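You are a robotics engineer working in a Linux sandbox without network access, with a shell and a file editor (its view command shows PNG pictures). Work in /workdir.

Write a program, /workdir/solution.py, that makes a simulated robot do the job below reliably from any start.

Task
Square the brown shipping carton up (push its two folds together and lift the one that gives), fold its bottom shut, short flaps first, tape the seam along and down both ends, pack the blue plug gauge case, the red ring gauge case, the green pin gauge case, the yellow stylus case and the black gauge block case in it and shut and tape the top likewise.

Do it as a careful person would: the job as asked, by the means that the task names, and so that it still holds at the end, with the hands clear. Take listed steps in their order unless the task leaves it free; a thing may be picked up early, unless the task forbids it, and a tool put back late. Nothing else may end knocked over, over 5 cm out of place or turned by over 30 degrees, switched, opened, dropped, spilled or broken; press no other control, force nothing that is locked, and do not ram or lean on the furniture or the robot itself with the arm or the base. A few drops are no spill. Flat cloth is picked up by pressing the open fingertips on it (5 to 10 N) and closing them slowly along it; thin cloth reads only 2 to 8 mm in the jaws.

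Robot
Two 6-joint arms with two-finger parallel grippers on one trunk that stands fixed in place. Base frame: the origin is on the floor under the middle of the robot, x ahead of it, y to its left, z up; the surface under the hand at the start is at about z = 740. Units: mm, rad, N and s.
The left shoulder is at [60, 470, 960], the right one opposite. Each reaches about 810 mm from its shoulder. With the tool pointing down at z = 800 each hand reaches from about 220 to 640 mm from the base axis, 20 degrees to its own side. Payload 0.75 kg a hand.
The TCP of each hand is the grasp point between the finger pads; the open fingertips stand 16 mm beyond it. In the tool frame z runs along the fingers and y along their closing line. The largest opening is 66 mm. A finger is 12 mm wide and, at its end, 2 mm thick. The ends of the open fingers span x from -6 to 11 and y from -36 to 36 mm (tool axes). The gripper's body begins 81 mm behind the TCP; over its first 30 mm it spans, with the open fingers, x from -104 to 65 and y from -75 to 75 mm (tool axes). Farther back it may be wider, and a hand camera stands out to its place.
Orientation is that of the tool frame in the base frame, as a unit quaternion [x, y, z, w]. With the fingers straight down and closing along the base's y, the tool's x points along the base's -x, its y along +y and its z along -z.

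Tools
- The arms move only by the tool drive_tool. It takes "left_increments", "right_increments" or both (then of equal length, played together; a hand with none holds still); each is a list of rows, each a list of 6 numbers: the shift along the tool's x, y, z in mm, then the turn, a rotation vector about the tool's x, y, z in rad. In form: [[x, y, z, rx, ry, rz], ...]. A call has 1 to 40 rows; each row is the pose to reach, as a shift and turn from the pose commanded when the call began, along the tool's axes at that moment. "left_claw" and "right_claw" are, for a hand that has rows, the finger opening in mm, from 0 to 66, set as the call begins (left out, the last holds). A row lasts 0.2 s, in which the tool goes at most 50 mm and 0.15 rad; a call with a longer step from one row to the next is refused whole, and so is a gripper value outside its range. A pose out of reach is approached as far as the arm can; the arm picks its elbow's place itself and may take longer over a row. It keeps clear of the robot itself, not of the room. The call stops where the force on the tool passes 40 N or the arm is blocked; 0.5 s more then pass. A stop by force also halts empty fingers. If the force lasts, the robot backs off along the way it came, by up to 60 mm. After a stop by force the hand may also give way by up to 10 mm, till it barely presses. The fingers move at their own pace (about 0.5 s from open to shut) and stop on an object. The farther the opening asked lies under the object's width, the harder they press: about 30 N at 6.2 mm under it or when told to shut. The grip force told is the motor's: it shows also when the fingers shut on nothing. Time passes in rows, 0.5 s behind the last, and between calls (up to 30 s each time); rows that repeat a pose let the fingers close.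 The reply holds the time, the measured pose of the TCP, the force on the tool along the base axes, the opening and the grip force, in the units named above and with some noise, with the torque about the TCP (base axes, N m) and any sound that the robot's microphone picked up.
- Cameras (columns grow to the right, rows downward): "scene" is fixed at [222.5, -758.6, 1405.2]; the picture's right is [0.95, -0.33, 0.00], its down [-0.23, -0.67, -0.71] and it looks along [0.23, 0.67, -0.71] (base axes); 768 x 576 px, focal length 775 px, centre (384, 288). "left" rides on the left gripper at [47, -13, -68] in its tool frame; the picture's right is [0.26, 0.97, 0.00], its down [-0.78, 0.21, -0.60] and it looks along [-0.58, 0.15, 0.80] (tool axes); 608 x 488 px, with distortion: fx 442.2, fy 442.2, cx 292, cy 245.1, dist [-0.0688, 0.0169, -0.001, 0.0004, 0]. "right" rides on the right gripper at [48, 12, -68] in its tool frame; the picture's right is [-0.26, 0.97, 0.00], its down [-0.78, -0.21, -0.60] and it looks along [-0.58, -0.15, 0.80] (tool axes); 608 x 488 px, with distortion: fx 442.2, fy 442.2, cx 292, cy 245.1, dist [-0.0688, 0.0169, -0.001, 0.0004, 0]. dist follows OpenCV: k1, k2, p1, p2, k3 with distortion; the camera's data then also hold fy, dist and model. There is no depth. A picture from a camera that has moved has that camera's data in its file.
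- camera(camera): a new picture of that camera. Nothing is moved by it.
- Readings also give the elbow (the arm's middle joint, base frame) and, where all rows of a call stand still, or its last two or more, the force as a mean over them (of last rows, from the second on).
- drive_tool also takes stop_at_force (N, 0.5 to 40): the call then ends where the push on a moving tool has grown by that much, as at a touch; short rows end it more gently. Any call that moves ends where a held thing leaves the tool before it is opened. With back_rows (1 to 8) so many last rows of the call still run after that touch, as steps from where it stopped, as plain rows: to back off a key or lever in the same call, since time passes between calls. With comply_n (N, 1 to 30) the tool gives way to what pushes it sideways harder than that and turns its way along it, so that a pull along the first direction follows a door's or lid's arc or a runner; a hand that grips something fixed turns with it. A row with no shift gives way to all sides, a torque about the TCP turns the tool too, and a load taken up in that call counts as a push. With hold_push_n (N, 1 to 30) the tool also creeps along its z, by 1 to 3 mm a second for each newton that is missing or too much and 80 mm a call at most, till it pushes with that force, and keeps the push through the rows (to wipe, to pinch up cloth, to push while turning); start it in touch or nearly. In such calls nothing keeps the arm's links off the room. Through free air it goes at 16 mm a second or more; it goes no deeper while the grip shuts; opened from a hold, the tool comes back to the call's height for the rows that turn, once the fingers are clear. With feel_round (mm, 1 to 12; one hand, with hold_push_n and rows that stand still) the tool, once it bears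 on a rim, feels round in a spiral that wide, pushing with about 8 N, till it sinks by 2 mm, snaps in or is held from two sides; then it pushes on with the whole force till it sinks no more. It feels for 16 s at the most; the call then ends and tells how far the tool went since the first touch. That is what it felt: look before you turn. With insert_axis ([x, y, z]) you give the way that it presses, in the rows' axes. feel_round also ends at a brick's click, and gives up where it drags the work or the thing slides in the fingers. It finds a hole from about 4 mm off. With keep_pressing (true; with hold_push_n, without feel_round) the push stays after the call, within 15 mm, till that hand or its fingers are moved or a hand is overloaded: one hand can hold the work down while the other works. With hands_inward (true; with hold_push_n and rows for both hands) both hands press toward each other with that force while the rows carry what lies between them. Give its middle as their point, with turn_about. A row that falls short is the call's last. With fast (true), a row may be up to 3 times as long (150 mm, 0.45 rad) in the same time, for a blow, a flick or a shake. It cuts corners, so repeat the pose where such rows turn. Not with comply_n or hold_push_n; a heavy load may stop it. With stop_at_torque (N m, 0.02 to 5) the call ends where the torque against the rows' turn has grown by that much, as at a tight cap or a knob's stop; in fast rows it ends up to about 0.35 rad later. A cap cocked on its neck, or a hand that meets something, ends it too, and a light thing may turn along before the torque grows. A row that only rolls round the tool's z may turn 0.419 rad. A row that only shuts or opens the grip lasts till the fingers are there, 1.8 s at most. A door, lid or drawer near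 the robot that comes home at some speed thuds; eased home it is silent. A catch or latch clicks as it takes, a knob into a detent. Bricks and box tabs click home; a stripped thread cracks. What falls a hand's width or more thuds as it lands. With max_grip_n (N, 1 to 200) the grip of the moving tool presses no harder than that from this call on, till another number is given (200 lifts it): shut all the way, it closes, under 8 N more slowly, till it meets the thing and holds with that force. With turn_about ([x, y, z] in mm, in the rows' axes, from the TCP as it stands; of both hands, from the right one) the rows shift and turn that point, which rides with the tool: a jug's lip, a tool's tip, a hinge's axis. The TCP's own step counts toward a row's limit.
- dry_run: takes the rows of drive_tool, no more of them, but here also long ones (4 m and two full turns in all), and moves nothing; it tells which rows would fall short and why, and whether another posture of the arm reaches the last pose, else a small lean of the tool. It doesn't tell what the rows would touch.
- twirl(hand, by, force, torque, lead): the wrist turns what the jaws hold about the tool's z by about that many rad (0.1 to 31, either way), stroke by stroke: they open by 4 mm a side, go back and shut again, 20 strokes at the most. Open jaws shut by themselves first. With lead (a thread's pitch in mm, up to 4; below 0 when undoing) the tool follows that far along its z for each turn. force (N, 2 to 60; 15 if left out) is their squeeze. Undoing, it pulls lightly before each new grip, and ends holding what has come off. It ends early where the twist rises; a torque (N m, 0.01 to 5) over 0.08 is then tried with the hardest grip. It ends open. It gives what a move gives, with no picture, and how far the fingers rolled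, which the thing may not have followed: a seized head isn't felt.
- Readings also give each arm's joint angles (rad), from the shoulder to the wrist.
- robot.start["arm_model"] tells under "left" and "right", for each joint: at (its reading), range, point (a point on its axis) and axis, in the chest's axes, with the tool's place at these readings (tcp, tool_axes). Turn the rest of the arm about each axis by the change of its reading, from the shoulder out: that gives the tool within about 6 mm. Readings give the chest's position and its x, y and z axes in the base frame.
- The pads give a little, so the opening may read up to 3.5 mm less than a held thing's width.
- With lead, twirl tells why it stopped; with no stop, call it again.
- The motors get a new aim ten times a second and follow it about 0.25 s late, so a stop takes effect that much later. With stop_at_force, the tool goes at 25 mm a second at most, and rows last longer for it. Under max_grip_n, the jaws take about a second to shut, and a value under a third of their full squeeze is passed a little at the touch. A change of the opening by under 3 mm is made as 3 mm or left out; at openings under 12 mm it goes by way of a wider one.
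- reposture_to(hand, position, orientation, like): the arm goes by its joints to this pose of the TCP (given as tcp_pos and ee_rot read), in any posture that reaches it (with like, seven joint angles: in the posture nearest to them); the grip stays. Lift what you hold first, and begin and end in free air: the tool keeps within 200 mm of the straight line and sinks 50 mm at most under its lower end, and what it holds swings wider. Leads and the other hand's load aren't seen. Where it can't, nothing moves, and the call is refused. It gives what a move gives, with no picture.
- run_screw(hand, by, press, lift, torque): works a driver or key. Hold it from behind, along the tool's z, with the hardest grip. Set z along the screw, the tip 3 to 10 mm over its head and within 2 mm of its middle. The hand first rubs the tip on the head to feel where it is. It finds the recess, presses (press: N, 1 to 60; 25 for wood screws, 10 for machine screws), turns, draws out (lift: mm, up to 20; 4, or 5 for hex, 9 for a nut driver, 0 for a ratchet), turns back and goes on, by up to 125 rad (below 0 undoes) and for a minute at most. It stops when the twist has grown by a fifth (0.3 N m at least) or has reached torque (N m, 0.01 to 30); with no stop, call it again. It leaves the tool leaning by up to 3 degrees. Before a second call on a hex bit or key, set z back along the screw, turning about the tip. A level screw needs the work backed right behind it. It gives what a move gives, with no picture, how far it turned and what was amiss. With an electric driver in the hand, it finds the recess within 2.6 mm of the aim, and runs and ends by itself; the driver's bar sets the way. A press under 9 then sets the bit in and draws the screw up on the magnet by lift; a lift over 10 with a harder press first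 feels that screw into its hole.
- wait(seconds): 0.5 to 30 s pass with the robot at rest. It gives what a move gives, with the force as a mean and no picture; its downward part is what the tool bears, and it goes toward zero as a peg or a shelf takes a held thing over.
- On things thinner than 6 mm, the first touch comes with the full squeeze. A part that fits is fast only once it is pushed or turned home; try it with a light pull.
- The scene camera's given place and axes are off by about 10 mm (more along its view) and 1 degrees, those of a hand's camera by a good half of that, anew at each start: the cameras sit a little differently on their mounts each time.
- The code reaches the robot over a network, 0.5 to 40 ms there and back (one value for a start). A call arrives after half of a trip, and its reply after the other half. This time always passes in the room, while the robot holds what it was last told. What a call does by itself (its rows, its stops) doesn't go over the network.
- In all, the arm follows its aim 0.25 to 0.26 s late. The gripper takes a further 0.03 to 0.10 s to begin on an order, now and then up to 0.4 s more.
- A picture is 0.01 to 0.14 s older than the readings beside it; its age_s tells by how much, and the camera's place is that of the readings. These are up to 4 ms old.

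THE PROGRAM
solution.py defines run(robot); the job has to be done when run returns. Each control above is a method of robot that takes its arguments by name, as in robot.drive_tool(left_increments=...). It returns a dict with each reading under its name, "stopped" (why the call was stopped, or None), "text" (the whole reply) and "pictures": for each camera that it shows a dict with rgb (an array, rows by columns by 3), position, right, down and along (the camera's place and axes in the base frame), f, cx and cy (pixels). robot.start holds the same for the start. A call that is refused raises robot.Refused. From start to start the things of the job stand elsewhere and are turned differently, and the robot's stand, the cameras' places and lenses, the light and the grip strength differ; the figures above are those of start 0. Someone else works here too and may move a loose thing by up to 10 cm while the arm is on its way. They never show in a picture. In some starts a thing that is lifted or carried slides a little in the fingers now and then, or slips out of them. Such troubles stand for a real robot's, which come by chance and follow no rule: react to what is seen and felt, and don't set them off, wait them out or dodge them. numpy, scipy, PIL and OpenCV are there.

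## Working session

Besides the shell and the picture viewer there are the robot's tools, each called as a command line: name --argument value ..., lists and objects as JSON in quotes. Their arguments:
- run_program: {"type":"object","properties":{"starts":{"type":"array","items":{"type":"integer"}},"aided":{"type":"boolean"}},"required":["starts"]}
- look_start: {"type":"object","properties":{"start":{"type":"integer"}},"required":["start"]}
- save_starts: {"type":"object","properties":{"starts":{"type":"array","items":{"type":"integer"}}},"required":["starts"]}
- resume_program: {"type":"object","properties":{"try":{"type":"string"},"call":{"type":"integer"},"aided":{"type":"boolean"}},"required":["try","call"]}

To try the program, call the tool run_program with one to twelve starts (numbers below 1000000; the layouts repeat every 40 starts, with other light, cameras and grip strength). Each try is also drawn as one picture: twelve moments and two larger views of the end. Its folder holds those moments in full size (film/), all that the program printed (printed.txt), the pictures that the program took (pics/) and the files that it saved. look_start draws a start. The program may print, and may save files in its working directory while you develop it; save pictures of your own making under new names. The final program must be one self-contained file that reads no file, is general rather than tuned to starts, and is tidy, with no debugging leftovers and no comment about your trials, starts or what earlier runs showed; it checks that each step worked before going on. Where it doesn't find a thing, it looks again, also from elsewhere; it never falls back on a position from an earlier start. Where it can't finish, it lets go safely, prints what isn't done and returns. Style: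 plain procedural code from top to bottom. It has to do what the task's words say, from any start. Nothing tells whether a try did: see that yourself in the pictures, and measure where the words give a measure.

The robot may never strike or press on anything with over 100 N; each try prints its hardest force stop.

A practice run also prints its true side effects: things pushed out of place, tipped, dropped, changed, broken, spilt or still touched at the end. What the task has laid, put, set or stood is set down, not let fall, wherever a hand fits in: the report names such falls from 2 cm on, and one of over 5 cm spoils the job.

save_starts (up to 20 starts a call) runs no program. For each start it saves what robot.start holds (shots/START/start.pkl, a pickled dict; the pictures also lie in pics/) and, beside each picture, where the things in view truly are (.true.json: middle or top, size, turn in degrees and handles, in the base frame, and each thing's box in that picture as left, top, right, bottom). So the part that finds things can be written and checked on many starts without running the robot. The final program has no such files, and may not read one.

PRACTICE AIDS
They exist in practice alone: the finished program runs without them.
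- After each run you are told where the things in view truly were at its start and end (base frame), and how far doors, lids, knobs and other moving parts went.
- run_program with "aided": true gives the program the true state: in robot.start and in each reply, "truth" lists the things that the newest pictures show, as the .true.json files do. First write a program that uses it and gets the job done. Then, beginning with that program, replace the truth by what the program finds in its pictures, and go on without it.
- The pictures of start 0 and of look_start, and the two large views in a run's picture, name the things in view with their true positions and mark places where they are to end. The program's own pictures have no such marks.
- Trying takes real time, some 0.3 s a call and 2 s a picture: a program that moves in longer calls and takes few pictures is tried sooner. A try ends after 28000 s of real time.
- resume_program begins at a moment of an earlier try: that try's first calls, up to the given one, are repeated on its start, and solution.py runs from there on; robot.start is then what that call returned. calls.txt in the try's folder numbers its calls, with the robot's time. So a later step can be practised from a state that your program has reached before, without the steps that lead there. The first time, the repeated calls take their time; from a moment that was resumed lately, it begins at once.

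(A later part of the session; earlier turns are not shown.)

```bash
cd /workdir; cat dev/ways.py
```

```text
from see import *


def sin(degrees):
    return np.sin(rad(degrees))


def cos(degrees):
    return np.cos(rad(degrees))


def at(place, R, push=(0, 0, 0), point=(2, 0, 16)):
    """The pose that puts a point of the hand, as a rule its tip, at a place."""
    return np.asarray(place, float) - R @ point, R, np.asarray(push, float)


def lean(toward, degrees, x):
    return frame(-Z * cos(degrees) - unit(toward) * sin(degrees), x)


def sliding(place, to, R):
    """A hand that presses down on a place and draws it to another."""
    return [at(place + 60 * Z, R), at(place + 8 * Z, R), at(place, R, -7 * Z), at(to, R, 4 * unit(to - place) - 7 * Z), at(to + 3 * Z, R), at(to + 60 * Z, R)]


def squaring(x, back, angles, off=0, up=0):
    """The hands at the two folds of the carton as it opens to these angles; the left one leans back toward the robot by so many degrees."""
    w, u = sides(x)
    front = np.r_[x[:2], TABLE + 3.5 + up] + u * 80 * np.cos(x[3])
    way = dict(left=[], right=[])
    for angle in angles:
        wall = Z * sin(angle) - u * cos(angle)
        squeeze, inward = (np.interp(angle, [3, 8, 22, 38, 50, 65, 76, 100, 120], f) * (off == 0) for f in (
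            [16, 18, 18, 9, 4, 3, 3, 2, 2], [0, 0, 0, 0, 4, 10, 16, 16, 9]))
        down = 4 * Z * (up == 0)
        R = rot(u, -rad(back)) @ lean(u, np.interp(angle, [45, 75], [26, 31]), -w)
        way['left'].append(at(front + u * (119 + off) - 1.5 * Z, R, -np.interp(angle, [65, 76], [squeeze, 0]) * u - down))
        way['right'].append(at(front - u * (115 + off) + wall * 163, lean(u, np.interp(angle, [20, 80], [0, 27]), -u),
                               squeeze * u - inward * wall, (-8, 0, 7)))
    return way


def tipping(x, to, angles, back=0):
    """The right hand at the upper long flap of the lying carton as it is stood up and carried to another place."""
    way = []
    for angle in angles:
        now = x[:3] + (to[:3] - x[:3]) * angle / 90
        w, u = sides(now)
        along = rot(u, rad(20 + angle * 7 / 9)) @ w
        hinge = np.r_[now[:2], TABLE + 130.5 * sin(angle) + 83.5 * cos(angle)] + rot(u, rad(angle)) @ (81.7 * Z - 50.5 * w)
        way.append((hinge - along * (35 + back), frame(along, -u)))
    return dict(right=way)


def short_folding(x, height, angles, radius=48, off=0):
    """The inner fingers of both hands on the short flaps as these are bent in to these angles."""
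    w, u = sides(x)
    way = dict(left=[], right=[])
    for hand, o, back in zip(HANDS, (u, -u), (15, 5)):
        for angle in angles:
            flap, out = Z * cos(angle) - o * sin(angle), o * cos(angle) + Z * sin(angle)
            R = frame(-Z - o * np.tan(rad(np.interp(angle, [0, 90, 160], [25, 20, 12]))) + w * np.tan(rad(back)), -w)
            way[hand].append(at(np.r_[x[:2], height + 47] + o * 116.7 + flap * radius + out * (3 + off) + w * 20, R, -3 * out * (angle > 140),
                                (6, -34 * np.sign(R[:, 1] @ o), 16)))
    return way


def long_folding(x, height, angles, radius=60, off=0, press=0):
    """The shut fingers of both hands on the long flaps as these are bent to these angles."""
    w, u = sides(x)
    return {hand: [at(np.r_[x[:2], height + 50.5] + o * 81.7 + (Z * cos(a) - o * sin(a)) * radius + (o * cos(a) + Z * sin(a)) * (3 + off)
                      + u * (45 + ahead * cos(a)), R, -press * Z * (a > 88)) for a in angles]
            for hand, o, ahead, R in (('left', -w, 0, lean(u - w, 45, u - w) @ rot(Z, rad(150))), ('right', w, 10, lean(-u, 30, u)))}


def spreading(x, angles, off=0, up=0):
    """The shut fingers of both hands inside the long top flaps as these are bent outward to these angles."""
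    w, u = sides(x)
    return {hand: [at(np.r_[x[:2], TABLE + 103 + up] + o * (79 - off) + (Z * cos(a) + o * sin(a)) * 66 + u * along, R) for a in angles]
            for hand, o, along, R in (('left', -w, 35, lean(u, 42, -u)), ('right', w, 50, lean(-u, 25, u)))}


def holding(x, height, whole, ups):
    """The left hand holding the carton: at a corner for a whole strip, else astride the seam."""
    w, u = sides(x)
    top = np.r_[x[:2], height + 52.3]
    if whole:
        R = lean(u - w, 58, u - w)
        return dict(left=[at(top + 70 * u - 60 * w + up * Z, R @ rot(Z, rad(25)), -16 * Z * (up < 0.5)) for up in ups])
    return dict(left=[at(top + 75 * u + (up + 1.7) * Z, lean(u, 45, -u), -12 * Z * (up < 0.5), (8, 0, 16)) for up in ups])


def gun_pose(roller, ahead, slant, rock, push=(0, 0, 0)):
    """The pose that puts the gun's roller at a place, with its handle slanting ahead and rocked in the fingers by so many degrees."""
    swing, length, side = S['gun']
    along, forward, across = -Z * cos(slant) - ahead * sin(slant), ahead * cos(slant) - Z * sin(slant), np.cross(ahead, Z)
    R = rot(across, -rad(rock)) @ frame(along * cos(swing) - across * sin(swing), across)
    return at(roller - length * along - 33 * forward - side * across, R, push, PIVOT)


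def taping(x, height, whole):
    """The right hand's ways for one strip of tape: to its start, along the seam, down the right end, and through the cut."""
    w, s = sides(x)[0], -sides(x)[1]
    top = np.r_[x[:2], height + 52.3]
    if whole:
        start = [(-153, 45, 25, 7, 0, 0), (-150, -40, 14, 7, 0, 0)]
        seam = [(-140, -40, 14, -6.5, 0, 0), (-131.5, -40, 14, -6.5, 6, 0), (-131.5, -25, 15, -6.5, 6, -2), (-131.5, -5, 18, -6.5, 6, -2),
                (-130.5, 6, 20, -6.5, 3, -2), (-123.5, 13, 22, -6.5, 2, -1), (-113.5, 12, 25, -6.5, 2, 3), (-93, 12, 30, -6.5, 2, 6),
                (0, 12, 40, -6.5, 2, 6)]
    else:
        start = [(130, 70, 25, 0, 0, 0), (20, 50, 25, 0, 0, 0)]
        seam = [(20, 30, 25, -6.5, 0, 0), (20, 12, 25, -6.5, 0, 6), (35, 12, 30, -6.5, 2, 6)]
    seam += [(103, 12, 58, -6.5, 2, 6), (118, 12, 58, -6.5, 2, 4)]
    end = [(132, 13, 58, -6.5, 2, 0), (140, 0, 59, -6.5, 0, 0), (138, -24, 60, -6.5, 0, 0), (135, -29, 60, 8, 0, 0), (131.5, -29, 60, 8, -6, 0),
           (131.5, -52, 60, 8, -6, 1)]
    cut = [(131.5, -52, 45, 8, -4, 0), (131.5, -52, 33, 8, -4, 0)]
    away = [(180, -45, 30, 8, 0, 0), (215, 60, 25, 8, 0, 0)]
    drift = ([-135, -110], [2, 5.5]) if whole else ([20, 60, 118, 132], [0, -3, -3, 0])
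    return [dict(right=[gun_pose(top + along * s + up * Z - np.interp(along, *drift) * w, s, slant, rock, forward * s - down * Z)
                        for along, up, slant, rock, forward, down in part]) for part in (start, seam, end, cut, away)]


def rolling(x, to, second, angles, lift=0, squeeze=0, off=0):
    """Both hands on the short walls of the carton as it is given a quarter turn, top toward the robot, and carried to another place."""
    deep, high, away, up = (91.7, 83.5, 2, 45) if second else (83.5, 91.7, 40, 55)
    way = dict(left=[], right=[])
    for angle in angles:
        now = x[:3] + (to[:3] - x[:3]) * angle / 90
        w, u = sides(now)
        grip = np.r_[now[:2], TABLE + lift + deep * sin(angle) + high * cos(angle)] + rot(u, -rad(angle)) @ (away * w + up * Z)
        for hand, o in zip(HANDS, (u, -u)):
            way[hand].append(at(grip + o * (119 + off), rot(u, rad(105 - angle)) @ lean(o, 77.5, o), -o * squeeze, (3, 0, 16)))
    return way


def gun_lean(x):
    """By how many degrees the hand leans toward the robot at the handle of the lying gun."""
    return np.interp(x[0], [400, 480], [-4, 10])


def gun_lifting(x, heights, back=132):
    """The right hand at the handle of the lying gun, so many mm behind the roll, and on the arc on which the gun comes to hang."""
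    ahead, left = sides(x)
    grip = np.r_[x[:2], TABLE + 39] - back * ahead - 26 * left
    return dict(right=[(grip + ahead * np.interp(up, [30, 60, 120, 180], [0, 12, 42, 72]) + up * Z, lean(-ahead, gun_lean(x), -ahead)) for up in heights])


def gun_laying(x, follow):
    """The right hand setting the hanging gun down on its nose and laying it over; it leans along with the gun for so many degrees."""
    (swing, length, _), (ahead, left), last = S['gun'], sides(x), gun_lean(x)
    nose = np.r_[x[:2], TABLE] + 116 * ahead - 26 * left
    return dict(right=[at(nose - (length + 10) * (ahead * sin(a) - Z * cos(a)) + 29 * (ahead * cos(a) + Z * sin(a)) * min(a / 15, 1) + up * Z,
                          lean(-ahead, tilt, -ahead), point=PIVOT)
                       for a, tilt, up in ((0, swing, 50), (0, swing, 15), (15, swing + min(follow, 15), 0), (32, swing + follow, 0), (34, 25, 0), (45, 20, 0),
                                           (60, last + 5, 0), (75, last + 2, 0), (90, last, 0))])


def dragging(x, ups):
    """The right hand astride the right flap of the standing carton."""
    w, u = sides(x)
    return [at(np.r_[x[:2], HEIGHTS[S['rests on']] + 78 + up] - 116.7 * u, lean(-w, 0, -w)) for up in ups]


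def floor(x):
    """The height of the tray's floor or of the table, whichever lies at this place."""
    return TABLE + 4 * np.all(np.abs(sides(S['tray'])[:, :2] @ (x[:2] - S['tray'][:2])) < [135, 95])


def size_of(colour):
    return np.array(S['lies'][colour][1])


def grip_height(colour):
    return max(size_of(colour)[2] - 16, 16)


def gripping(colour, x, turn, pitch, ups):
    """A hand astride a case, turned and leaning by so many degrees."""
    along = rot(Z, x[2] + rad(turn)) @ X
    return [at(np.r_[x[:2], floor(x) + grip_height(colour) + up], lean(-along, pitch, along), point=PIVOT) for up in ups]


def berth(colour):
    """Where a case goes in the carton, clear of the short flaps' sweep: the far or near row, how far to the left, and the height beneath it."""
    blue, red, green, yellow, _ = (size_of(c)[2] for c in CASES)
    aside = 3 + size_of(colour)[0] / 2
    return dict(blue=(1, 0, 0), red=(-1, aside, 0), green=(-1, -aside, 0), yellow=(1, 0, blue),
                black=(-1, 0, (red + green) / 2) if abs(red - green) < 8 else (1, 0, blue + yellow))[colour]


def packing(x, colour, facing, ups):
    """The right hand lowering a case into the carton, leaning so that its broad body stays in the middle; facing is the side of its camera."""
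    (row, along, beneath), half, (w, u) = berth(colour), size_of(colour)[1] / 2, sides(x)
    inner = 14 + beneath / 10
    R = frame(-Z + (row * (inner + half) * w + (along - 11 * facing) * u) / 117, facing * u)
    return dict(right=[at(np.r_[x[:2], TABLE + 5 + beneath + up] + row * inner * w + along * u, R, -4 * Z * (up == 0),
                          PIVOT + [0, -half * np.sign(row * R[:, 1] @ w), grip_height(colour)]) for up in ups])


def packed_top(x, colour):
    """Points all over the top of a case that lies at its place in the carton."""
    (row, along, beneath), (long, wide, high) = berth(colour), size_of(colour)
    spots = grid((-wide / 2, -long / 2), (wide / 2, long / 2), 3, 0)[..., :2] + [row * (14 + beneath / 10 + wide / 2), along]
    return spots @ sides(x) + np.r_[x[:2], TABLE + 7 + beneath + high]


def note_gun(x):
    S['gun place'] = np.array(x)
    centre, axes = level(x, TABLE + 28)
    S['things']['gun'] = [(centre, axes @ rot(Z, a), np.array([48, 27, 28])) for a in rad([0, 60, 120])] + [
        (centre + axes @ [-124, -26, 0], axes, np.array([64, 12, 20])), (centre + axes @ [30, -42, 0], axes, np.array([90, 32, 28]))]


def note_tray(x):
    S['tray'] = x
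    centre, axes = level(x, TABLE + 3)
    S['things']['tray'] = [(centre + axes @ at, axes, np.array(half)) for at, half in (
        ([131, 0, 0], [4, 95, 8]), ([-131, 0, 0], [4, 95, 8]), ([0, 91, 0], [135, 4, 8]), ([0, -91, 0], [135, 4, 8]))]


def note_case(colour, x):
    S['cases'][colour] = x
    S['things'][colour] = [(*level(x, floor(x) + size_of(colour)[2] / 2), size_of(colour) / 2)]


def wrap_carton(x):
    S['carton'] = np.array(x)
    S['things']['carton'] = [(face.mean(axis=0), frame(np.cross(a, b), a), np.array([np.linalg.norm(a), np.linalg.norm(b), 5]) / 2)
                             for face in carton_shape(x) for a, b in [face[[1, 3]] - face[0]]]


def note_carton(x, rests=None):
    """Notes what the carton is about to be like. Till it has been looked at, what it was like before stays possible."""
    S['rests on'] = rests or S['rests on']
    S['guesses'].insert(0, (S['rests on'], np.array(x)))
    wrap_carton(x)


def note_room(leaflet, clutter):
    S['things'].update(table=[(np.array([500, 0, TABLE - 100]), np.eye(3), np.array([900, 1500, 100]))],
                       stand=[(np.array([0, 0, 783]), np.eye(3), np.array([195, 700, 50]))],
                       clutter=[(np.array([500, clutter - 300, TABLE]), np.eye(3), np.array([400, 300, 55]))],
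                       leaflet=[(np.array([leaflet + 104, -170, TABLE + 132]), rot(Y, rad(37)), np.array([4, 520, 166]))])


def outline(x, deep, long):
    """Points round the foot of a rectangle with these half sizes."""
    return rims(block(*level(x, TABLE + 8), np.array([deep, long, 0]))[-1:], 40)[0]


def sliding_rooms(x, to, deep, long, skip):
    """Room for sliding a rectangle with these half sizes from one place to another."""
    first = np.minimum(distances(outline(x, deep, long), skip).min(axis=0), 5)
    for t in (1, 0.5, 0.25, 0.1):
        yield 12 + 4 * (distances(outline(x + t * (to - x), deep, long), skip).min(axis=0) - first).min()


def flat_rooms(x, to, back):
    """Room for sliding the flat carton to another place and squaring it there."""
    nearest = outline(to, 131, 196)[:, 0].min()
    yield min(to[0] - S['edge'] - 60, nearest - S['edge'] + 106, nearest - 183)
    yield from room(dict(left=squaring(to, back, [2, 76], 10)['left'] + squaring(to, back, [76])['left']), 0)
    yield from room(dict(right=squaring(to, back, [2, 20], 10)['right'] + squaring(to, back, [45, 70, 90, 110, 138])['right']))
    yield from sliding_rooms(x, to, 131, 196, ('carton', 'table', 'stand'))
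    lying = np.r_[to[:2] + 80 * np.cos(to[3]) * sides(to)[1][:2], to[2]]
    for back in (0, 80):
        yield from room(tipping(lying, lying, [0], back))


def standing_rooms(x, deep):
    """Room for the carton itself at this place."""
    yield outline(x, deep, 119)[:, 0].min() - S['edge'] + 10
    yield distances(outline(x, deep, 119), ('carton', 'table')).min() - 5


def closing_rooms(x, height):
    """Room for folding and taping the upper end of the carton at this place."""
    yield from standing_rooms(x, 84)
    skip = ('carton', 'table', 'gun')
    for part in taping(x, height, True):
        yield from room(part, 22, skip)
    yield from room(short_folding(x, height, [153, 100, 50, 0]))
    yield from room(long_folding(x, height, [95, 50, 0, -40]), 0)
    yield from room(holding(x, height, False, [0, 60]))
    yield from room(holding(x, height, True, [0, 30]), 0)
    if height == HEIGHTS['flaps']:
        yield from room(rolling(x, x, False, [0], off=12), 40)
    centre, axes = level(x, height)
    hand = balls('right', ik('right', *gun_lifting(S['gun place'], [0])['right'][0]), 66)
    yield (np.linalg.norm(np.maximum(np.abs((hand[:, :3] - centre) @ axes)[:, :2] - [84, 119], 0), axis=1) - hand[:, 3])[:-4].min()


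def lying_rooms(x):
    """Room for laying the carton on its side at this place and for taking it up again."""
    yield from standing_rooms(x, 92)
    yield from room(rolling(x, x, False, [90], off=12), 40)
    yield from room(rolling(x, x, True, [0], off=12), 40)


def upright_rooms(x):
    """Room for setting the carton on its bottom at this place and for spreading its top flaps."""
    yield from standing_rooms(x, 84)
    yield from room(rolling(x, x, True, [90], off=12), 40)
    yield from room(spreading(x, [0, 36]), 0)
```

```bash
cd /workdir; sed -n 1,380p dev/job.py
```

```text
from contextlib import suppress
from ways import *

SURVEY = dict(
    left=[[0.35, 0.69, 0.98, 0.8, 1.66, 0.04], [1.1, 0.25, 1.19, -0.12, 2.04, 0.49], [1.44, 0.6, 0.72, -0.91, 1.5, -2.25],
          [1.33, -0.04, 1.96, -1.12, 0.54, -1.79], [1.17, -0.68, 2.44, -0.67, 1.08, -1.02], [0.17, 0.15, 1.26, 0.65, 2.0, 0.51],
          [0.15, 0.2, 1.23, 0.78, 1.63, 1.15], [0.31, 0.08, 1.61, 0.51, 1.16, 2.48], [-0.45, -0.98, 2.71, 1.25, 1.34, 1.1]],
    right=[[0.4, 0.09, 1.61, 0.08, 1.06, -2.13], [0.79, -0.21, 1.59, -0.27, 1.96, -0.93], [1.53, 0.69, 1.09, -1.16, 1.61, -1.51],
           [1.3, -0.43, 2.8, -2.13, 0.66, -0.73], [0.94, -0.94, 2.33, -0.4, 1.19, 2.71], [0.35, -0.01, 1.38, 0.59, 1.97, 0.4],
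           [0.71, 0.58, 0.98, 0.09, 1.72, 2.26], [-0.3, -0.32, 1.77, 0.38, 1.8, 0.53], [-0.79, -0.08, 1.55, 0.67, 1.77, 1.46],
           [-1.2, -0.33, 2.62, 0.98, 1.5, 0.4], [-0.82, 0.1, 1.58, 0.51, 1.96, -0.17]])


def park(*hands):
    for hand in hands:
        if length(S[hand]['q'], SURVEY[hand][-1]) > 1:
            travel(hand, fk(hand, SURVEY[hand][-1]))


def approach(ways, opening, **options):
    """Takes each hand to the first pose of its way, then all of them together along the rest."""
    for hand, way in ways.items():
        travel(hand, way[0], opening)
    move(**{hand: way[1:] for hand, way in ways.items()}, **options)


def viewpoint(hand, subject, target, distance, height, others, rolls=range(0, 360, 40)):
    """A free pose nearby from which a hand's camera sees a thing from about this height (degrees), and not from the side of the others."""
    mind_other(hand)
    place, axes = S[hand]['lens']
    options = []
    for around in range(0, 360, 24):
        for up in (height - 12, height, height + 12):
            back = rot(Z, rad(around)) @ [cos(up), 0, sin(up)]
            alike = sum(max(back @ unit(eye - target) - 0.6, 0) for eye in others)
            hidden = max(25 - distances(target + np.outer(range(50, distance, 12), back), ('table', 'tray', subject)).min(), 0)
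            for roll in rolls:
                R = frame(-back, np.cross(back, Z)) @ rot(Z, rad(roll)) @ rot([-1, -0.5, 0], 0.11) @ axes.T
                pose = target + distance * back - R @ place, R
                options.append((length(S[hand]['q'], ik(hand, *pose)) / 60 + abs(up - height) / 4 + 60 * alike + 2 * hidden, pose))
    pose = choose(options, lambda pose: (margin(hand, *pose), gaps(hand, ik(hand, *pose), 66).min() - 20), 20)
    check(pose, f'the {hand} hand finds no place to look from')
    return pose


def look(hands, subject, target, distance, height, views=()):
    """Adds to these views a new one by each of these hands."""
    eyes = [v['eye'] for v in views]
    for hand in hands:
        p, R = viewpoint(hand, subject, target, distance, height, eyes)
        travel(hand, (p, R), 66, hold=1)
        eyes.append(p + R @ S[hand]['lens'][0])
    return list(views) + [snap(hand) for hand in hands]


def locate(hands=HANDS):
    """Looks where the carton is, what it rests on and how its walls and flaps stand."""
    (rests, known), views = S['guesses'][0], []
    middle = np.r_[known[:2], TABLE + 20 + 60 * np.sin(known[3]) + 50 * (rests == 'flaps')]
    for _ in range(3):
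        for _ in range(2 // len(hands)):
            views = look(hands, 'carton', middle, 420, 50 if rests == 'side' else 42, views)
        fits = []
        for shift in [0 * X] + [rot(Z, a) @ X * 75 for a in range(6)]:
            for age, (S['rests on'], guess) in enumerate(S['guesses']):
                shut = guess[4:] > 1.5
                spread = np.r_[40, 40, 0.25, 0.01 if shut.any() or S['rests on'] == 'bottom' else 0.5 if S['rests on'] == 'side' else 0.05,
                               np.where(shut, 0.003, 0.1)]
                fits += [(*fit(views, 'brown', carton_shape, guess + np.r_[shift, np.zeros(5)], spread, reach)[::-1], S['rests on'], age)
                         for reach in (6, 25)]
            agrees, x, S['rests on'], _ = max(fits, key=lambda f: f[0] + 0.08 * (f[3] == 0 and f[2] == rests != 'side'))
            dbg_carton(x, agrees)
            if agrees > 0.78 - 0.03 * len(views):
                S['guesses'] = []
                note_carton(on_seam(views, x) if x[4] > 1.5 and S['rests on'] != 'side' else x)
                return S['carton']
    S['rests on'] = rests
    raise Trouble('the carton is not to be seen')


def locate_gun():
    """Looks where the gun lies. If someone has moved it since it was last seen, that is its place from now on."""
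    views, centre = [], S.pop('lost', S['gun place'][:2] - 50 * sides(S['gun place'])[0][:2])
    for distance in (330, 420, 420):
        views = look(['right'], 'gun', np.r_[centre, TABLE + 40], distance, 70, views)
        x = find(views, 'gun', gun_shape, TABLE + 50, centre - 300, centre + 300, range(-180, 180, 6))
        dbg('gun', x if x is None else np.r_[x[:2] - (rot(Z, x[2]) @ [35, 9, 0])[:2], np.degrees(x[2])], np.array(S['dbg']) * 100, truly('red tape'))
        if x is not None:
            if S['gun seen'] and np.linalg.norm(x - S['gun place']) > 35:
                S['gun home'] = x
            S['gun seen'] = True
            note_gun(x)
            return x
    raise Trouble('the tape gun is not to be seen')


def survey():
    """look over the table"""
    S['things'].update(table=[(np.array([500, 0, TABLE]), np.eye(3), np.array([900, 1500, 100]))],
                       leaflet=[(np.array([608, -170, 884]), rot(Y, rad(37)), np.array([5, 600, 180]))])
    for hand in HANDS:
        restart(hand)
    park(*HANDS)
    views = []
    for hand in HANDS:
        for q in SURVEY[hand]:
            travel(hand, fk(hand, q + np.random.default_rng(len(views) + S['tries']).uniform(-0.08, 0.08, 6) * bool(S['tries'])), 66, hold=1)
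            views.append(snap(hand))
        learn_camera(hand, views)
    calibrate(views)
    for hand in HANDS:
        restart(hand)
    points = grid((60, -600), (600, 300), 3, TABLE)
    S['edge'] = np.percentile(points[np.argmax(overview(views, 'white', points) > 0.6, axis=0), 0, 0], 25)
    S['rests on'] = 'side'
    flat = find(views, 'brown', flat_shape, TABLE + 8, (0, -700), (800, 300), range(-60, 61, 5))
    dbg('edge', S['edge'], 'flat', flat, np.array(S['dbg']) * 100)
    check(flat is not None, 'the flat carton is not to be seen')
    gun = find(views, 'gun', gun_shape, TABLE + 50, (0, -900), (800, flat[1]), range(-180, 180, 6))
    dbg('gun', gun, np.array(S['dbg']) * 100)
    check(gun is not None, 'the tape gun is not to be seen')
    points = grid((S['edge'], flat[1]), (800, 500), 3, TABLE + 12)
    tray = search(overview(views, 'grey', points), points, tray_shape, rad(range(-90, 90, 3)))[0]
    note_tray(fit(views, 'grey', tray_shape, tray, np.array([15, 15, 0.2]))[0])
    S.update({'gun home': gun, 'gun seen': True, 'gun': (26, 248, 0), 'guesses': [], 'cases': {}, 'lies': {c: lyings(c)[0] for c in CASES}})
    for colour, (tint, size) in S['lies'].items():
        x = find(views, tint, case_shape(tint, size), TABLE + 4 + size[2], tray - 260, tray + 260)
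        dbg(colour, x, np.array(S['dbg']) * 100, truly(colour))
        check(x is not None, f'the {colour} case is not to be seen')
        note_case(colour, x)
    note_room(min(S['edge'] + 360, flat[0] - 80 * np.sin(flat[2]) + 165), gun[1] - 150)
    note_carton(np.r_[flat, rad(2), np.zeros(4)])
    note_gun(gun)


def grip_gun(back):
    """Takes the lying gun by its handle, so many mm behind the roll."""
    x = locate_gun()
    above, near, grip = gun_lifting(x, [60, 25, 0], back)['right']
    travel('right', above, 66, hold=1)
    seen, agrees = fit([snap('right')], 'gun', gun_shape, x, np.array([15, 15, 0.15]), slack=6)
    dbg('again', seen - x, agrees)
    check(agrees > 0.5 and np.linalg.norm(seen - x) < 8, 'the tape gun has been moved')
    S['gun seen'] = False
    move(right=[near, grip], speed=10, right_claw=54)
    settle('right')
    move(right=[grip], right_claw=0, hold=4)
    check(17 < width('right') < 28, 'the handle is not between the fingers')
    return x


def release_gun(x):
    carry('right')
    p, R = goal('right')
    move(right=[(p, R)], right_claw=50, hold=3)
    move(right=[(p + 90 * Z, R)])
    note_gun(x)


def draw_gun(to):
    """Draws the lying gun to another place by its handle."""
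    for _ in range(3):
        grip_gun(90)
        move(**gun_lifting(to, [1], 90), speed=8, turn=0.04, hold=1)
        release_gun(to)
        off = locate_gun() - to
        if np.linalg.norm(off[:2]) < 12 and abs(off[2]) < 0.15:
            return
    raise Trouble('the tape gun does not slide')


def gun_rest():
    """A place beside the gun's own, clear of the work, and the lean with which the hand can lay the gun down there."""
    places = [(abs(x[0] - S['gun home'][0]) / 10 + (30 - follow) / 6, (x, follow))
              for x in S['gun home'] - 45 * Y + np.outer(range(-75, 76, 15), X) for follow in (30, 24, 18, 12)]
    place = choose(places, lambda place: room(gun_laying(*place), 22, ('carton', 'table', 'gun', 'clutter')), 10)
    check(place, 'there is no room to lay the tape gun down')
    dbg('lay', place[0][:2] - S['gun home'][:2], place[1], min(room(gun_laying(*place), 22, ('carton', 'table', 'gun', 'clutter'))))
    return place


def gun_aside():
    """draw the tape gun aside"""
    draw_gun(gun_rest()[0])


def gun_back():
    """put the tape gun back"""
    def rooms(x):
        yield from room(gun_lifting(x, [0, 90], 90), 50, ('table', 'gun', 'clutter'))
        yield distances(gun_shape(x)[-1][::4], ('table', 'gun', 'stand', 'clutter')).min() - 25

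    x = locate_gun()
    to = choose([(np.hypot(dx, dy) / 6, S['gun home'] + [dx, dy, 0]) for dx in (-15, 0, 15) for dy in range(0, -41, -10)], rooms, 8)
    check(to is not None, 'there is no room for the tape gun in its place')
    if np.linalg.norm((x - to)[:2]) > 12 or abs(x[2] - to[2]) > 0.15:
        draw_gun(to)


def stroke(hand, x, to, spots):
    """Of these spots on the flat carton, and of the leans of a hand, the way that leaves most room for sliding it; or None."""
    pairs = [[np.r_[y[:2], TABLE + 9] + spot @ sides(y) for y in (x, to)] for spot in spots]
    inward = (SHOULDER[hand] - pairs[0][0]) * [1, 1, 0]
    options = [(tilt / 3 + abs(turn) / 90 + 2 * i, sliding(*pair, lean(inward, tilt, rot(Z, rad(turn)) @ inward))) for i, pair in enumerate(pairs)
               for tilt in (0, 7, 14, 22, 30, 38) for turn in (-90, 90, 0, -45, 45, -135, 135) if tilt < 15 or abs(turn) == 90]
    return choose(options, lambda way: room({hand: way}, 0))


def slide(**ways):
    """Presses the shut fingertips down on the flat carton and draws it along."""
    check(all(ways.values()), 'there is no room for sliding')
    approach({hand: way[:2] for hand, way in ways.items()}, 0, speed=15)
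    for part, speed in ((slice(2, 3), 5), (slice(3, 4), 8), (slice(4, 6), 15)):
        move(**{hand: way[part] for hand, way in ways.items()}, speed=speed, hold=1)


def lay_out():
    """Slides the flat carton to where both hands have room at its folds. Returns its figures and the lean of the left hand."""
    for _ in range(5):
        x = locate()
        options = [(np.hypot(dx, dy) / 40 + 6 * bool(dx or dy or turn) + back / 8 + turn / 4, (x + np.r_[dx, dy, rad(turn), np.zeros(5)], back))
                   for dx in range(-150, 61, 15) for dy in range(-80, 61, 10) for turn in (0, 12, 24) for back in (0, 8, 16)]
        plan = choose(options, lambda option: flat_rooms(x, *option), 10)
        if x[3] > 0.5:
            return x, plan[1] if plan else 0
        check(plan, 'there is no room to square the carton')
        to = plan[0]
        dbg('plan', ints(to[:2] - x[:2]), np.degrees(to[2] - x[2]), plan[1], round(min(flat_rooms(x, *plan))))
        if np.all(to == x):
            return plan
        left = to[2] != x[2] and stroke('left', x, to, [(-100, 165), (-50, 170), (0, 175)])
        if left:
            slide(left=left, right=stroke('right', x, to, [(40, -120)]))
        else:
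            to = to if to[2] == x[2] else np.r_[min(to[0], x[0] - 30), x[1:]]
            slide(right=stroke('right', x, to, [(0, 0)]))
        note_carton(to)
    raise Trouble('the carton does not slide')


def square():
    """square the carton up"""
    x, back = lay_out()
    first, u = max(np.degrees(x[3]), 2), sides(x)[1]
    if first > 76:
        return
    above, down = (squaring(x, back, [first], 10, up) for up in (45, 0))
    for hand, opening in zip(HANDS, (0, 66)):
        travel(hand, above[hand][0], opening)
    move(**down, speed=10, hold=1)
    for angle in (25, 55, 90):
        note_carton(np.r_[x[:2] + 80 * (cos(first) - cos(angle)) * u[:2], x[2], rad(angle), x[4:]])
    move(**squaring(x, back, [first]), speed=4, hold=2)
    stages = [first] + [angle for angle in (22, 45, 65, 76) if angle >= first]
    for a, b in zip(stages, stages[1:]):
        move(**squaring(x, back, np.linspace(a, b, 6)), speed=7)
        check(np.linalg.norm(miss('right')) < 20, 'the folds do not give')
    p, R = goal('left')
    move(left=[(p + 12 * u + 3 * Z, R), (p + 25 * u + 50 * Z, R), (p + 110 * u + 200 * Z, R)], speed=12, left_claw=14)
    move(right=squaring(x, back, range(78, 139, 6))['right'], speed=10)
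    call('wait', seconds=25)
    move(right=squaring(x, back, range(135, 74, -10), off=0.1)['right'], speed=12)
    p, R = goal('right')
    move(right=[(p - 20 * u + 60 * Z, R)])
    check(abs(np.degrees(locate()[3]) - 90) < 9, 'the carton is not square')


def best_place(rooms, *arguments):
    """The place and turn for the carton, near the middle between the arms, that leaves most room."""
    options = [(np.hypot(dx, dy) / 30 + abs(turn) / 4, np.array([385 + dx, dy - 165, rad(turn)]))
               for dx in range(-45, 76, 15) for dy in range(-90, 91, 15) for turn in (-8, 0, 8)]
    place = choose(options, lambda x: rooms(x, *arguments), 12)
    check(place is not None, 'there is no room for the carton')
    dbg('place', np.r_[place[:2], np.degrees(place[2])], min(rooms(place, *arguments)))
    return place


def stand_up():
    """stand the carton up"""
    if S['rests on'] == 'flaps':
        return
    x, to = S['carton'], best_place(closing_rooms, HEIGHTS['flaps'])
    approach(dict(right=tipping(x, to, [0], 80)['right'] + tipping(x, to, [0])['right']), 60, speed=15)
    move(right=[goal('right')], right_claw=0, hold=4)
    note_carton(np.r_[to, np.pi / 2, np.zeros(4)], 'flaps')
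    move(**tipping(x, to, range(5, 91, 5)), speed=10, turn=0.07)
    move(right=[goal('right')], right_claw=30, hold=3)
    move(**tipping(x, to, [90], 80))
    locate()
    check(S['rests on'] == 'flaps', 'the carton does not stand')


def miss(hand):
    """How far a hand's tip is from where it is meant to be."""
    (p, R), (g, G) = pose(hand), goal(hand)
    return p - g + (R - G) @ S[hand]['tip']


def fold_short():
    x, height = S['carton'], HEIGHTS[S['rests on']]
    approach(short_folding(x, height, [-5, 0], off=22), 66)
    note_carton(np.r_[x[:3], rad(88), x[4], np.pi / 2, x[6], np.pi / 2])
    move(**short_folding(x, height, [*range(0, 150, 12), 154]), speed=10)
    check(all(np.linalg.norm(miss(hand)) < 18 for hand in HANDS), 'a short flap does not go down')
    call('wait', seconds=25)
    move(**short_folding(x, height, [130, 110, 85, 60]), speed=12)
    move(**short_folding(x, height, [15], radius=115))
    check(min(locate()[[5, 7]]) > 1.5, 'the short flaps do not stay down')


def fold_long():
    x, height = S['carton'], HEIGHTS[S['rests on']]
    first = min(np.degrees(x[[4, 6]].min()), 0)
    approach(long_folding(x, height, [first - 5, first], off=22), 0)
    for near, far in ((0, 50), (50, 0), (54, 54)):
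        note_carton(np.r_[x[:4], rad([near, 90, far, 90])])
    move(**long_folding(x, height, np.linspace(first, 91, 12), press=6), speed=10, hold=1)
    check(all(miss(hand)[2] < 12 for hand in HANDS), 'a long flap does not go down')
    call('wait', seconds=20)
    move(**long_folding(x, height, [80, 60, 40]), speed=10)
    move(**long_folding(x, height, [20], radius=110, off=20))
    check(min(locate()[[4, 6]]) > rad(38), 'the long flaps do not stay down')


def fold():
    """fold the flaps in"""
    if max(locate()[4:]) < 1:
        bring_back()
    if max(S['carton'][[4, 6]]) < rad(38):
        fold_short()
    fold_long()


def carry_gun(swing, length, side):
    S['gun'], axes = (swing, length, side), held_axes(swing, 0)
    carry('right', PIVOT + axes @ [length, -33, side], (4, PIVOT + axes @ [112, 12, 0]),
          [[*(PIVOT + axes @ [along, left, 0]), r] for along, left, r in ((60, 0, 25), (147, 26, 62), (225, -20, 45))], lay_gun)


def beside(turn=0, slant=5):
    """The pose in which the gun waits to the right of the carton."""
    x = S['carton']
    return gun_pose(np.r_[x[:2], TABLE + 170] - 270 * sides(x)[1], rot(Z, rad(turn)) @ -Y, slant, 0)


def measure_gun():
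    """Looks with the left hand at how the gun hangs in the right."""
    p, R, _ = beside(70)
    middle = p + R @ PIVOT - 110 * Z
    for height in (20, 38, 10):
        shunned = [middle + rot(Z, rad(a)) @ X for a in (10, 125, 135, 210, 290)]
        travel('left', viewpoint('left', 'gun', middle, 380, height, shunned, range(140, 221, 20)), 66)
        p, R = goal('left')
        views, back = [], p + R @ S['left']['lens'][0] - middle
        for turn in np.clip(np.degrees(np.arctan2(back[1], back[0])), 55, 76) + [-38, 38]:
            move(right=[beside(turn)], speed=15, turn=0.07, hold=2)
            view, (p, R) = snap('left'), pose('right')
            views.append(dict(view, eye=(view['eye'] - p) @ R, axes=R.T @ view['axes']))
        x, agrees = max((fit(views, 'scarlet', held_shape, np.array([swing, 248, -2, 0, 0.]), np.array([10, 10, 2, 5, 4])) for swing in (10, 26, 42)),
                        key=lambda f: f[1])
        dbg('held', x, agrees, back, true_gun())
        if agrees > 0.55:
            return x[:3]
    raise Trouble('the tape gun is not to be seen in the hand')


def take_gun():
    x = grip_gun(132)
    del S['things']['gun']
    carry('right', load=(2, PIVOT), undo=lay_gun)
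    move(**gun_lifting(x, [30, 60, 120, 180, 290]), speed=8)


def hang_gun(tilt):
    """Tilts the hand till the gun hangs at the right angle to it."""
    for _ in range(4):
        carry_gun(tilt, 248, 0)
        move(right=[beside()], speed=15, turn=0.05, hold=2)
        carry_gun(26, 248, 0)
        carry_gun(*measure_gun())
```

```bash
cd /workdir; sed -n 381,735p dev/job.py; cat build.py
```

```text
        swing = S['gun'][0]
        if 21 < swing < 32:
            return
        tilt = max(tilt, 50) + 26 - swing if swing < 26 else min(tilt, swing - 30) - 4
    raise Trouble('the tape gun does not hang right')


def listen(way, speed):
    S['heard'] = ''
    move(**way, speed=speed, turn=0.05)
    return S['heard']


def strip(whole):
    """Lays a strip of tape from the left end, or from the middle, along the seam and down the right end."""
    x, height = locate(hands=['left']), HEIGHTS[S['rests on']]
    approach(holding(x, height, whole, [30, 12, 0] if whole else [70, 40, 0]), 0 if whole else 66, speed=8, hold=2)
    check(miss('left')[2] < 10, 'the flaps do not shut')
    start, seam, end, cut, away = taping(x, height, whole)
    note_carton(np.r_[x[:4], rad([90] * 4)])
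    move(right=away['right'][-1:] + start['right'], speed=15, turn=0.05)
    on_top, on_end, at_cut = listen(seam, 6), listen(end, 5), listen(cut, 15)
    move(right=away['right'] + [beside()], speed=15, turn=0.05)
    move(**holding(x, height, whole, [50]), speed=10)
    dbg('heard', on_top, '|', on_end, '|', at_cut)
    check(on_top.count('rip') > (8 if whole else 2) and 'rip' in on_end and 'snap' not in on_top, 'the tape does not stick all along')
    check('snap' in on_end + at_cut, 'the tape is not cut')


def lay_gun():
    travel('right', beside(), speed=15, turn=0.05)
    x, follow = gun_rest()
    way = gun_laying(x, follow)['right']
    move(right=way[:2], speed=15, turn=0.05)
    carry('right', load=(2, PIVOT), undo=lay_gun)
    move(right=way[2:], speed=10, turn=0.06)
    release_gun(x)


def tape_up():
    """tape the seam"""
    take_gun()
    hang_gun(59)
    strip(False)
    hang_gun(26)
    strip(True)
    lay_gun()
    locate_gun()
    x = locate()
    u = sides(x)[1]
    for hand, o in zip(HANDS, (u, -u)):
        shunned = [dict(eye=top_of(x) + 400 * rot(Z, a) @ o + 250 * Z) for a in (1.4, 2.4, -2.4, -1.4)]
        tint = tape_tint(look([hand], 'carton', top_of(x) + 60 * o, 330, 42, shunned)[-1], x, o)
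        dbg('tint', 100 * tint)
        check(tint > 0.05, f'there is no tape down the {hand} end')


def quarter_turn(second):
    """Gives the carton the first or the second quarter turn; it rolls about a point 39.4 mm from its middle toward the open flaps."""
    x, to = S['carton'], best_place(upright_rooms if second else lying_rooms)
    x = x + np.r_[39.4 * second * sides(x)[0], np.zeros(5)]
    approach(rolling(x, to, second, [0, 0], off=14), 40)
    move(**rolling(x, to, second, [0], off=2), speed=6)
    move(**rolling(x, to, second, [0], squeeze=8), speed=6, hold=2)
    if second:
        note_carton(np.r_[to, x[3], np.zeros(4)], 'bottom')
    else:
        note_carton(np.r_[to - 39.4 * sides(to)[0], x[3:]], 'side')
    move(**rolling(x, to, second, range(0, 91, 15), 10, 8), speed=15)
    move(**rolling(x, to, second, [90], -1, 8), speed=6)
    move(**rolling(x, to, second, [90], off=14), speed=8)
    move(**rolling(x, to, second, [90], 70, off=20))
    locate()


def turn_over():
    """turn the carton over"""
    if S['rests on'] == 'flaps':
        quarter_turn(False)
    if S['rests on'] == 'side':
        quarter_turn(True)
    check(S['rests on'] == 'bottom', 'the carton does not stand on its bottom')


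def spread():
    """bend the long top flaps outward"""
    x = S['carton']
    approach({hand: spreading(x, [0], 18, 50)[hand] + spreading(x, [0], 18)[hand] for hand in HANDS}, 0, speed=15)
    move(**spreading(x, [0, 12, 24, 36]), speed=6, hold=8)
    move(**spreading(x, [5]), speed=10)
    move(**spreading(x, [0], 10, 70), left_claw=14, right_claw=14)
    note_carton(np.r_[x[:4], rad([-14, 0, -14, 0])])
    locate()


def drag(to):
    """Draws the open carton to another place by its right flap."""
    x = S['carton']
    approach(dict(right=dragging(x, [80, 0])), 45, speed=15)
    move(right=[goal('right')], right_claw=0, hold=4)
    move(right=dragging(to, [0]), speed=8, turn=0.04, hold=1)
    move(right=[goal('right')], right_claw=30, hold=3)
    move(right=dragging(to, [80]))
    note_carton(np.r_[to[:3], x[3:]])
    locate()


def make_room():
    """draw the carton aside"""
    x = S['carton']

    def rooms(to):
        yield from standing_rooms(to, 84)
        for colour in CASES:
            yield from room(packing(to, colour, 1 - 2 * (colour == 'green'), [0, 200]), 40)
        wrap_carton(to)
        yield 20 if best_grip('right', 'blue', S['cases']['blue']) else min(handover_rooms('blue', handover('blue')))

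    to = choose([(2 * bool(dx or dy) + np.hypot(2 * dx, dy) / 50, x + np.r_[dx, dy, np.zeros(6)]) for dx in (0, 30, 60, -30) for dy in range(0, -181, -30)], rooms, 8)
    wrap_carton(x)
    check(to is not None, 'there is no room for packing')
    dbg('aside', (to - x)[:2])
    if np.any(to != x):
        drag(to)


def bring_back():
    """Draws the open carton to where both hands have room to shut it."""
    height = HEIGHTS[S['rests on']]
    to = best_place(closing_rooms, height)
    for _ in range(3):
        if np.linalg.norm((S['carton'][:3] - to) * [1, 1, 150]) < 20 and min(closing_rooms(S['carton'], height)) > min(8, *closing_rooms(to, height)) - 8:
            return
        drag(to)


def spot_case(colour, view):
    """Where a picture seems to show a case, or None."""
    points = grid((S['edge'], S['gun place'][1]), (750, 600), 2.5, TABLE + 25)
    free = distances(points.reshape(-1, 3), ('table', 'tray', 'carton', colour)).min(axis=1).reshape(points.shape[:2]) > 10
    for tint, size in lyings(colour):
        x, score = search(overview([view], tint, points) * free, points, case_shape(tint, size), rad(range(-90, 90, 15)))
        dbg('spot', tint, x, score, truly(colour))
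        if score > 0.3:
            return x


def locate_case(colour):
    """Looks for a case where it was last, then all round the carton, and makes out how it lies. Tells whether it is outside the carton."""
    carton, last = S['carton'], S.pop('lost', S['cases'][colour][:2])
    spots = [S['tray'][:2], *(carton[:2] + [[0, 0], [0, 150], [0, -150], [115, 0], [-115, 0]] @ sides(carton)[:, :2])]
    for spot in [last] + sorted(spots, key=lambda spot: np.linalg.norm(spot - last)):
        hands = ['left' if spot[1] > carton[1] + 60 else 'right']
        guess = spot_case(colour, *look(hands, colour, np.r_[spot, TABLE + 30], 380, 75))
        if guess is None:
            continue
        if np.all(np.abs(sides(carton)[:, :2] @ (guess[:2] - carton[:2])) < [80, 115]):
            S['things'].pop(colour, None)
            return False
        target = np.r_[guess[:2], TABLE + 20]
        views = look(hands, colour, target, 280, 60, look(hands, colour, target, 280, 60))
        fits = [(*fit(views, lies[0], case_shape(*lies, floor(guess)), guess + [0, 0, turn], np.array([20, 20, 0.4]), slack=4), lies)
                for lies in lyings(colour) for turn in rad([0, 45, 90, 135])]
        agrees, x, lies = max(((agrees + 0.1 * (lies == lyings(colour)[0]), x, lies) for x, agrees, lies in fits), key=lambda f: f[0])
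        dbg('case', x * [1, 1, 57.3], agrees, lies, truly(colour))
        if agrees > 0.68:
            S['lies'][colour] = lies
            note_case(colour, x)
            return True
    raise Trouble(f'the {colour} case is not to be seen')


def grip_rooms(hand, colour, x, turn, pitch):
    return room({hand: gripping(colour, x, turn, pitch, [0, 50])}, 66, ('table', colour))


def best_grip(hand, colour, x):
    """The turn and lean in which a hand has most room at a case, or None."""
    long, wide, _ = size_of(colour)
    turns = (0, 180, 90, 270) if long == wide or hand == 'left' and long < 55 else (0, 180)
    pitches = range(-40, 41, 10) if hand == 'left' else range(-20, 21, 10)
    return choose([(abs(pitch) / 5 + abs(skew) / 3 + turn % 180 / 45, (turn + skew, pitch)) for turn in turns for pitch in pitches
                   for skew in (0, -10, 10, -20, 20)], lambda grip: grip_rooms(hand, colour, x, *grip), 10)


def handover_rooms(colour, plan):
    if not plan:
        yield -1
        return
    grip, x, pitch = plan
    foot = outline(x, *size_of(colour)[:2] / 2)
    yield foot[:, 0].min() - S['edge'] - 5
    yield distances(foot, ('table', colour)).min()
    yield from grip_rooms('left', colour, x, 90 * round(grip[0] / 90), pitch)
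    yield max(min(10, *grip_rooms('right', colour, x, turn, pitch)) - pitch / 8 for turn in (0, 180) for pitch in (0, 20))


def handover(colour):
    """How the left hand takes a case, and where and in which lean it sets it down for the right one; or None."""
    grip, wall = best_grip('left', colour, S['cases'][colour]), S['carton'][1] + 119
    return grip and choose([(np.hypot(x - 330, y - 100) / 60 + abs(more) / 8, (grip, np.array([x, wall + y, rad(yaw)]), grip[1] + more))
                            for x in range(260, 441, 20) for y in range(70, 171, 20) for yaw in range(0, 360, 30) for more in (0, -15, 15)],
                           lambda plan: handover_rooms(colour, plan), 8)


def take_case(hand, colour, grip):
    x, (tint, size) = S['cases'][colour], S['lies'][colour]
    park(HANDS[hand == 'left'])
    travel(hand, gripping(colour, x, *grip, [50])[0], 66, hold=1)
    seen, agrees = fit([snap(hand)], tint, case_shape(tint, size, floor(x)), x, np.array([15, 15, 0.25]), slack=7)
    dbg('again', colour, (seen - x) * [1, 1, 57], agrees, truly(colour))
    check(agrees > 0.55 and np.linalg.norm(seen - x) < 12, f'the {colour} case has been moved')
    move(**{hand: gripping(colour, seen, *grip, [25, 0])}, speed=8)
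    settle(hand)
    move(**{hand: [goal(hand)], hand + '_claw': 0}, hold=4)
    check(-7 < width(hand) - size[1 - round(grip[0] / 90) % 2] < 12, f'the {colour} case is not between the fingers')
    del S['things'][colour]
    carry(hand, load=(1.5, PIVOT), held=[[size[0] * a, 0, grip_height(colour) - 3, 30] for a in (-0.25, 0.25)],
          undo=lambda: put_case(hand, gripping(colour, seen, *grip, [70, 60, 12, 0]), 66))
    move(**{hand: gripping(colour, seen, *grip, [70])}, speed=12)


def put_case(hand, way, opening):
    held = width(hand)
    travel(hand, way[0], speed=30, turn=0.12)
    move(**{hand: way[1:-1]}, speed=14)
    move(**{hand: way[-1:]}, speed=5, hold=1)
    check(width(hand) > held - 8, 'the case has slipped out of the fingers')
    check(miss(hand)[2] < 18, 'the case does not go down')
    carry(hand)
    move(**{hand: [goal(hand)], hand + '_claw': opening}, hold=4)
    move(**{hand: way[-2:0:-1]}, speed=16, hold=1)


def relay(colour, grip, x, pitch):
    """Has the left hand set a case down where the right one can take it."""
    dbg('relay', colour, grip, x * [1, 1, 57.3], pitch, min(handover_rooms(colour, (grip, x, pitch))))
    take_case('left', colour, grip)
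    put_case('left', gripping(colour, x, 90 * round(grip[0] / 90), pitch, [70, 60, 12, -2]), 66)
    note_case(colour, x)


def nudge(colour):
    """Draws a case by its top to where a hand has room to take it."""
    x, size = S['cases'][colour], size_of(colour)

    def way(hand, to):
        places = [np.r_[y[:2], floor(x) + size[2] + 2] for y in (x, to)]
        options = [(tilt / 8, sliding(*places, lean(toward, tilt, rot(Z, rad(turn)) @ toward))) for tilt in (0, 15, 30, 42, 52)
                   for toward in (places[1] - places[0], (SHOULDER[hand] - places[0]) * [1, 1, 0]) for turn in (-90, 90, 0, 180)]
        return choose(options, lambda way: room({hand: way[1:4]}, 0, ('table', colour)), 8)

    def rooms(option):
        hand, to = option
        foot = outline(to, *size[:2] / 2)
        yield foot[:, 0].min() - S['edge'] - 10
        yield distances(foot, ('table', 'tray', colour)).min() / 5
        yield from sliding_rooms(x, to, *size[:2] / 2, ('table', colour))
        yield 10 if way(hand, to) and any(best_grip(taker, colour, to) for taker in HANDS) else -1

    plan = choose([(far / 30, (hand, x + rot(Z, a) @ X * far)) for hand in HANDS for far in (25, 50, 80, 120) for a in rad(range(0, 360, 30))], rooms, 10)
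    check(plan, f'no hand has room at the {colour} case')
    dbg('nudge', plan[0], plan[1] - x)
    park(HANDS[plan[0] == 'left'])
    slide(**{plan[0]: way(*plan)})
    note_case(colour, plan[1])
    locate_case(colour)


def pack(colour):
    """pack the {} case"""
    if S['tries'] and not locate_case(colour):
        return
    for _ in range(4):
        grip = best_grip('right', colour, S['cases'][colour])
        if grip:
            break
        plan = handover(colour)
        if plan:
            relay(colour, *plan)
        else:
            nudge(colour)
    check(grip, f'the right hand has no room at the {colour} case')
    way = choose([(-facing * berth(colour)[1], packing(S['carton'], colour, facing, [200, 70, 20, 0])) for facing in (1, -1)],
                 lambda way: room(way, 40, ('carton', 'table')), 20)
    check(way, 'the right hand has no room over the carton')
    take_case('right', colour, grip)
    put_case('right', way['right'], min(width('right') + 19, 66))
    view = snap('right')
    move(right=way['right'][:1], speed=16)
    share = overview([view], 'plain' if colour == 'black' else colour, packed_top(S['carton'], colour)).mean()
    dbg('packed', colour, share)
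    check(share > 0.4, f'the {colour} case is not in the carton')


def finish():
    """take the hands clear"""
    park(*HANDS)


def draw_back(hand):
    """Takes a hand away from what it touches; fingers that carry nothing are opened a little first."""
    restart(hand)
    if S[hand]['undo'] and width(hand) < 15:
        S['lost'] = pose(hand)[0][:2]
    if not S[hand]['undo'] or width(hand) < 15:
        carry(hand)
        move(**{hand: [goal(hand)], hand + '_claw': min(max(width(hand), 0) + 12, 66)}, hold=2)
    mind_other(hand)
    (p, R), first = goal(hand), np.minimum(gaps(hand, S[hand]['q'], width(hand)), 10)
    way = choose([(-(back + up) / 10, [(p - back * R[:, 2], R), (p - back * R[:, 2] + up * Z, R)]) for back in (0, 25, 50) for up in (0, 40, 80, 150)],
                 lambda way: [min(margin(hand, *pose) + 3, (gaps(hand, ik(hand, *pose), width(hand)) - first).min() + 10) for pose in way], 5)
    move(**{hand: way or [(p, R)]}, speed=12)


def set_down(hand):
    if S[hand]['undo']:
        S[hand]['undo']()


def recover():
    """After a step went wrong: frees the hands, sets down what they hold, and looks how the carton is."""
    for action in (draw_back, set_down, park):
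        for hand in HANDS[::-1]:
            with suppress(Trouble):
                action(hand)
    if 'carton' in S:
        with suppress(Trouble):
            locate()


def attempt(step, *arguments):
    for S['tries'] in range(5):
        try:
            if len(S.get('guesses', [])) > 1:
                locate()
            step(*arguments)
            return True
        except Trouble as trouble:
            print(f'Trouble while trying to {step.__doc__.format(*arguments)}: {trouble}')
            recover()
    return False


STEPS = [(survey,), (gun_aside,), (square,), (stand_up,), (fold,), (tape_up,), (turn_over,), (spread,), (make_room,),
         *[(pack, colour) for colour in CASES], (fold,), (tape_up,), (gun_back,), (finish,)]


def run(robot):
    begin(robot)
    for done, step in enumerate(STEPS):
        if not attempt(*step):
            print('Not done: ' + '; '.join(step.__doc__.format(*arguments) for step, *arguments in STEPS[done:]))
            return
    print('The carton is packed and taped.')
"""joins the development modules into the one file"""
import re,sys
text='\n'.join(open(f'/workdir/dev/{m}.py').read() for m in('mo','see','ways','job'))
lines=[l for l in text.split('\n') if not re.match(r"\s*(dbg\(|dbg_carton\(|S\['dbg'\] =)",l)]
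imports=sorted({l for l in lines if re.match(r'(import|from) ',l) and not l.endswith('import *')},key=lambda l:(l.split()[1]!='contextlib',l.startswith('from'),l))
body='\n'.join(l for l in lines if not re.match(r'(import|from) ',l)).strip('\n')
body=re.sub(r'\n{4,}','\n\n\n',body)
head='''"""Squares up a carton, folds and tapes its bottom, packs five gauge cases, and folds and tapes its top.

The parts, in this order: the arms (model, motion, free ways); seeing (calibration, colours, fitting shapes);
the ways of the hands for each piece of the work and the room they need; the steps of the job.
Lengths are in mm. The figures x of a thing are its place (x, y) on the table and its turn.
"""
'''
out=head+imports[0]+'\n\n'+'\n'.join(imports[1:])+'\n\n'+body+'\n'
assert 'dbg' not in out
open(sys.argv[1] if len(sys.argv)>1 else '/workdir/solution.py','w').write(out); compile(out,'s','exec')
```

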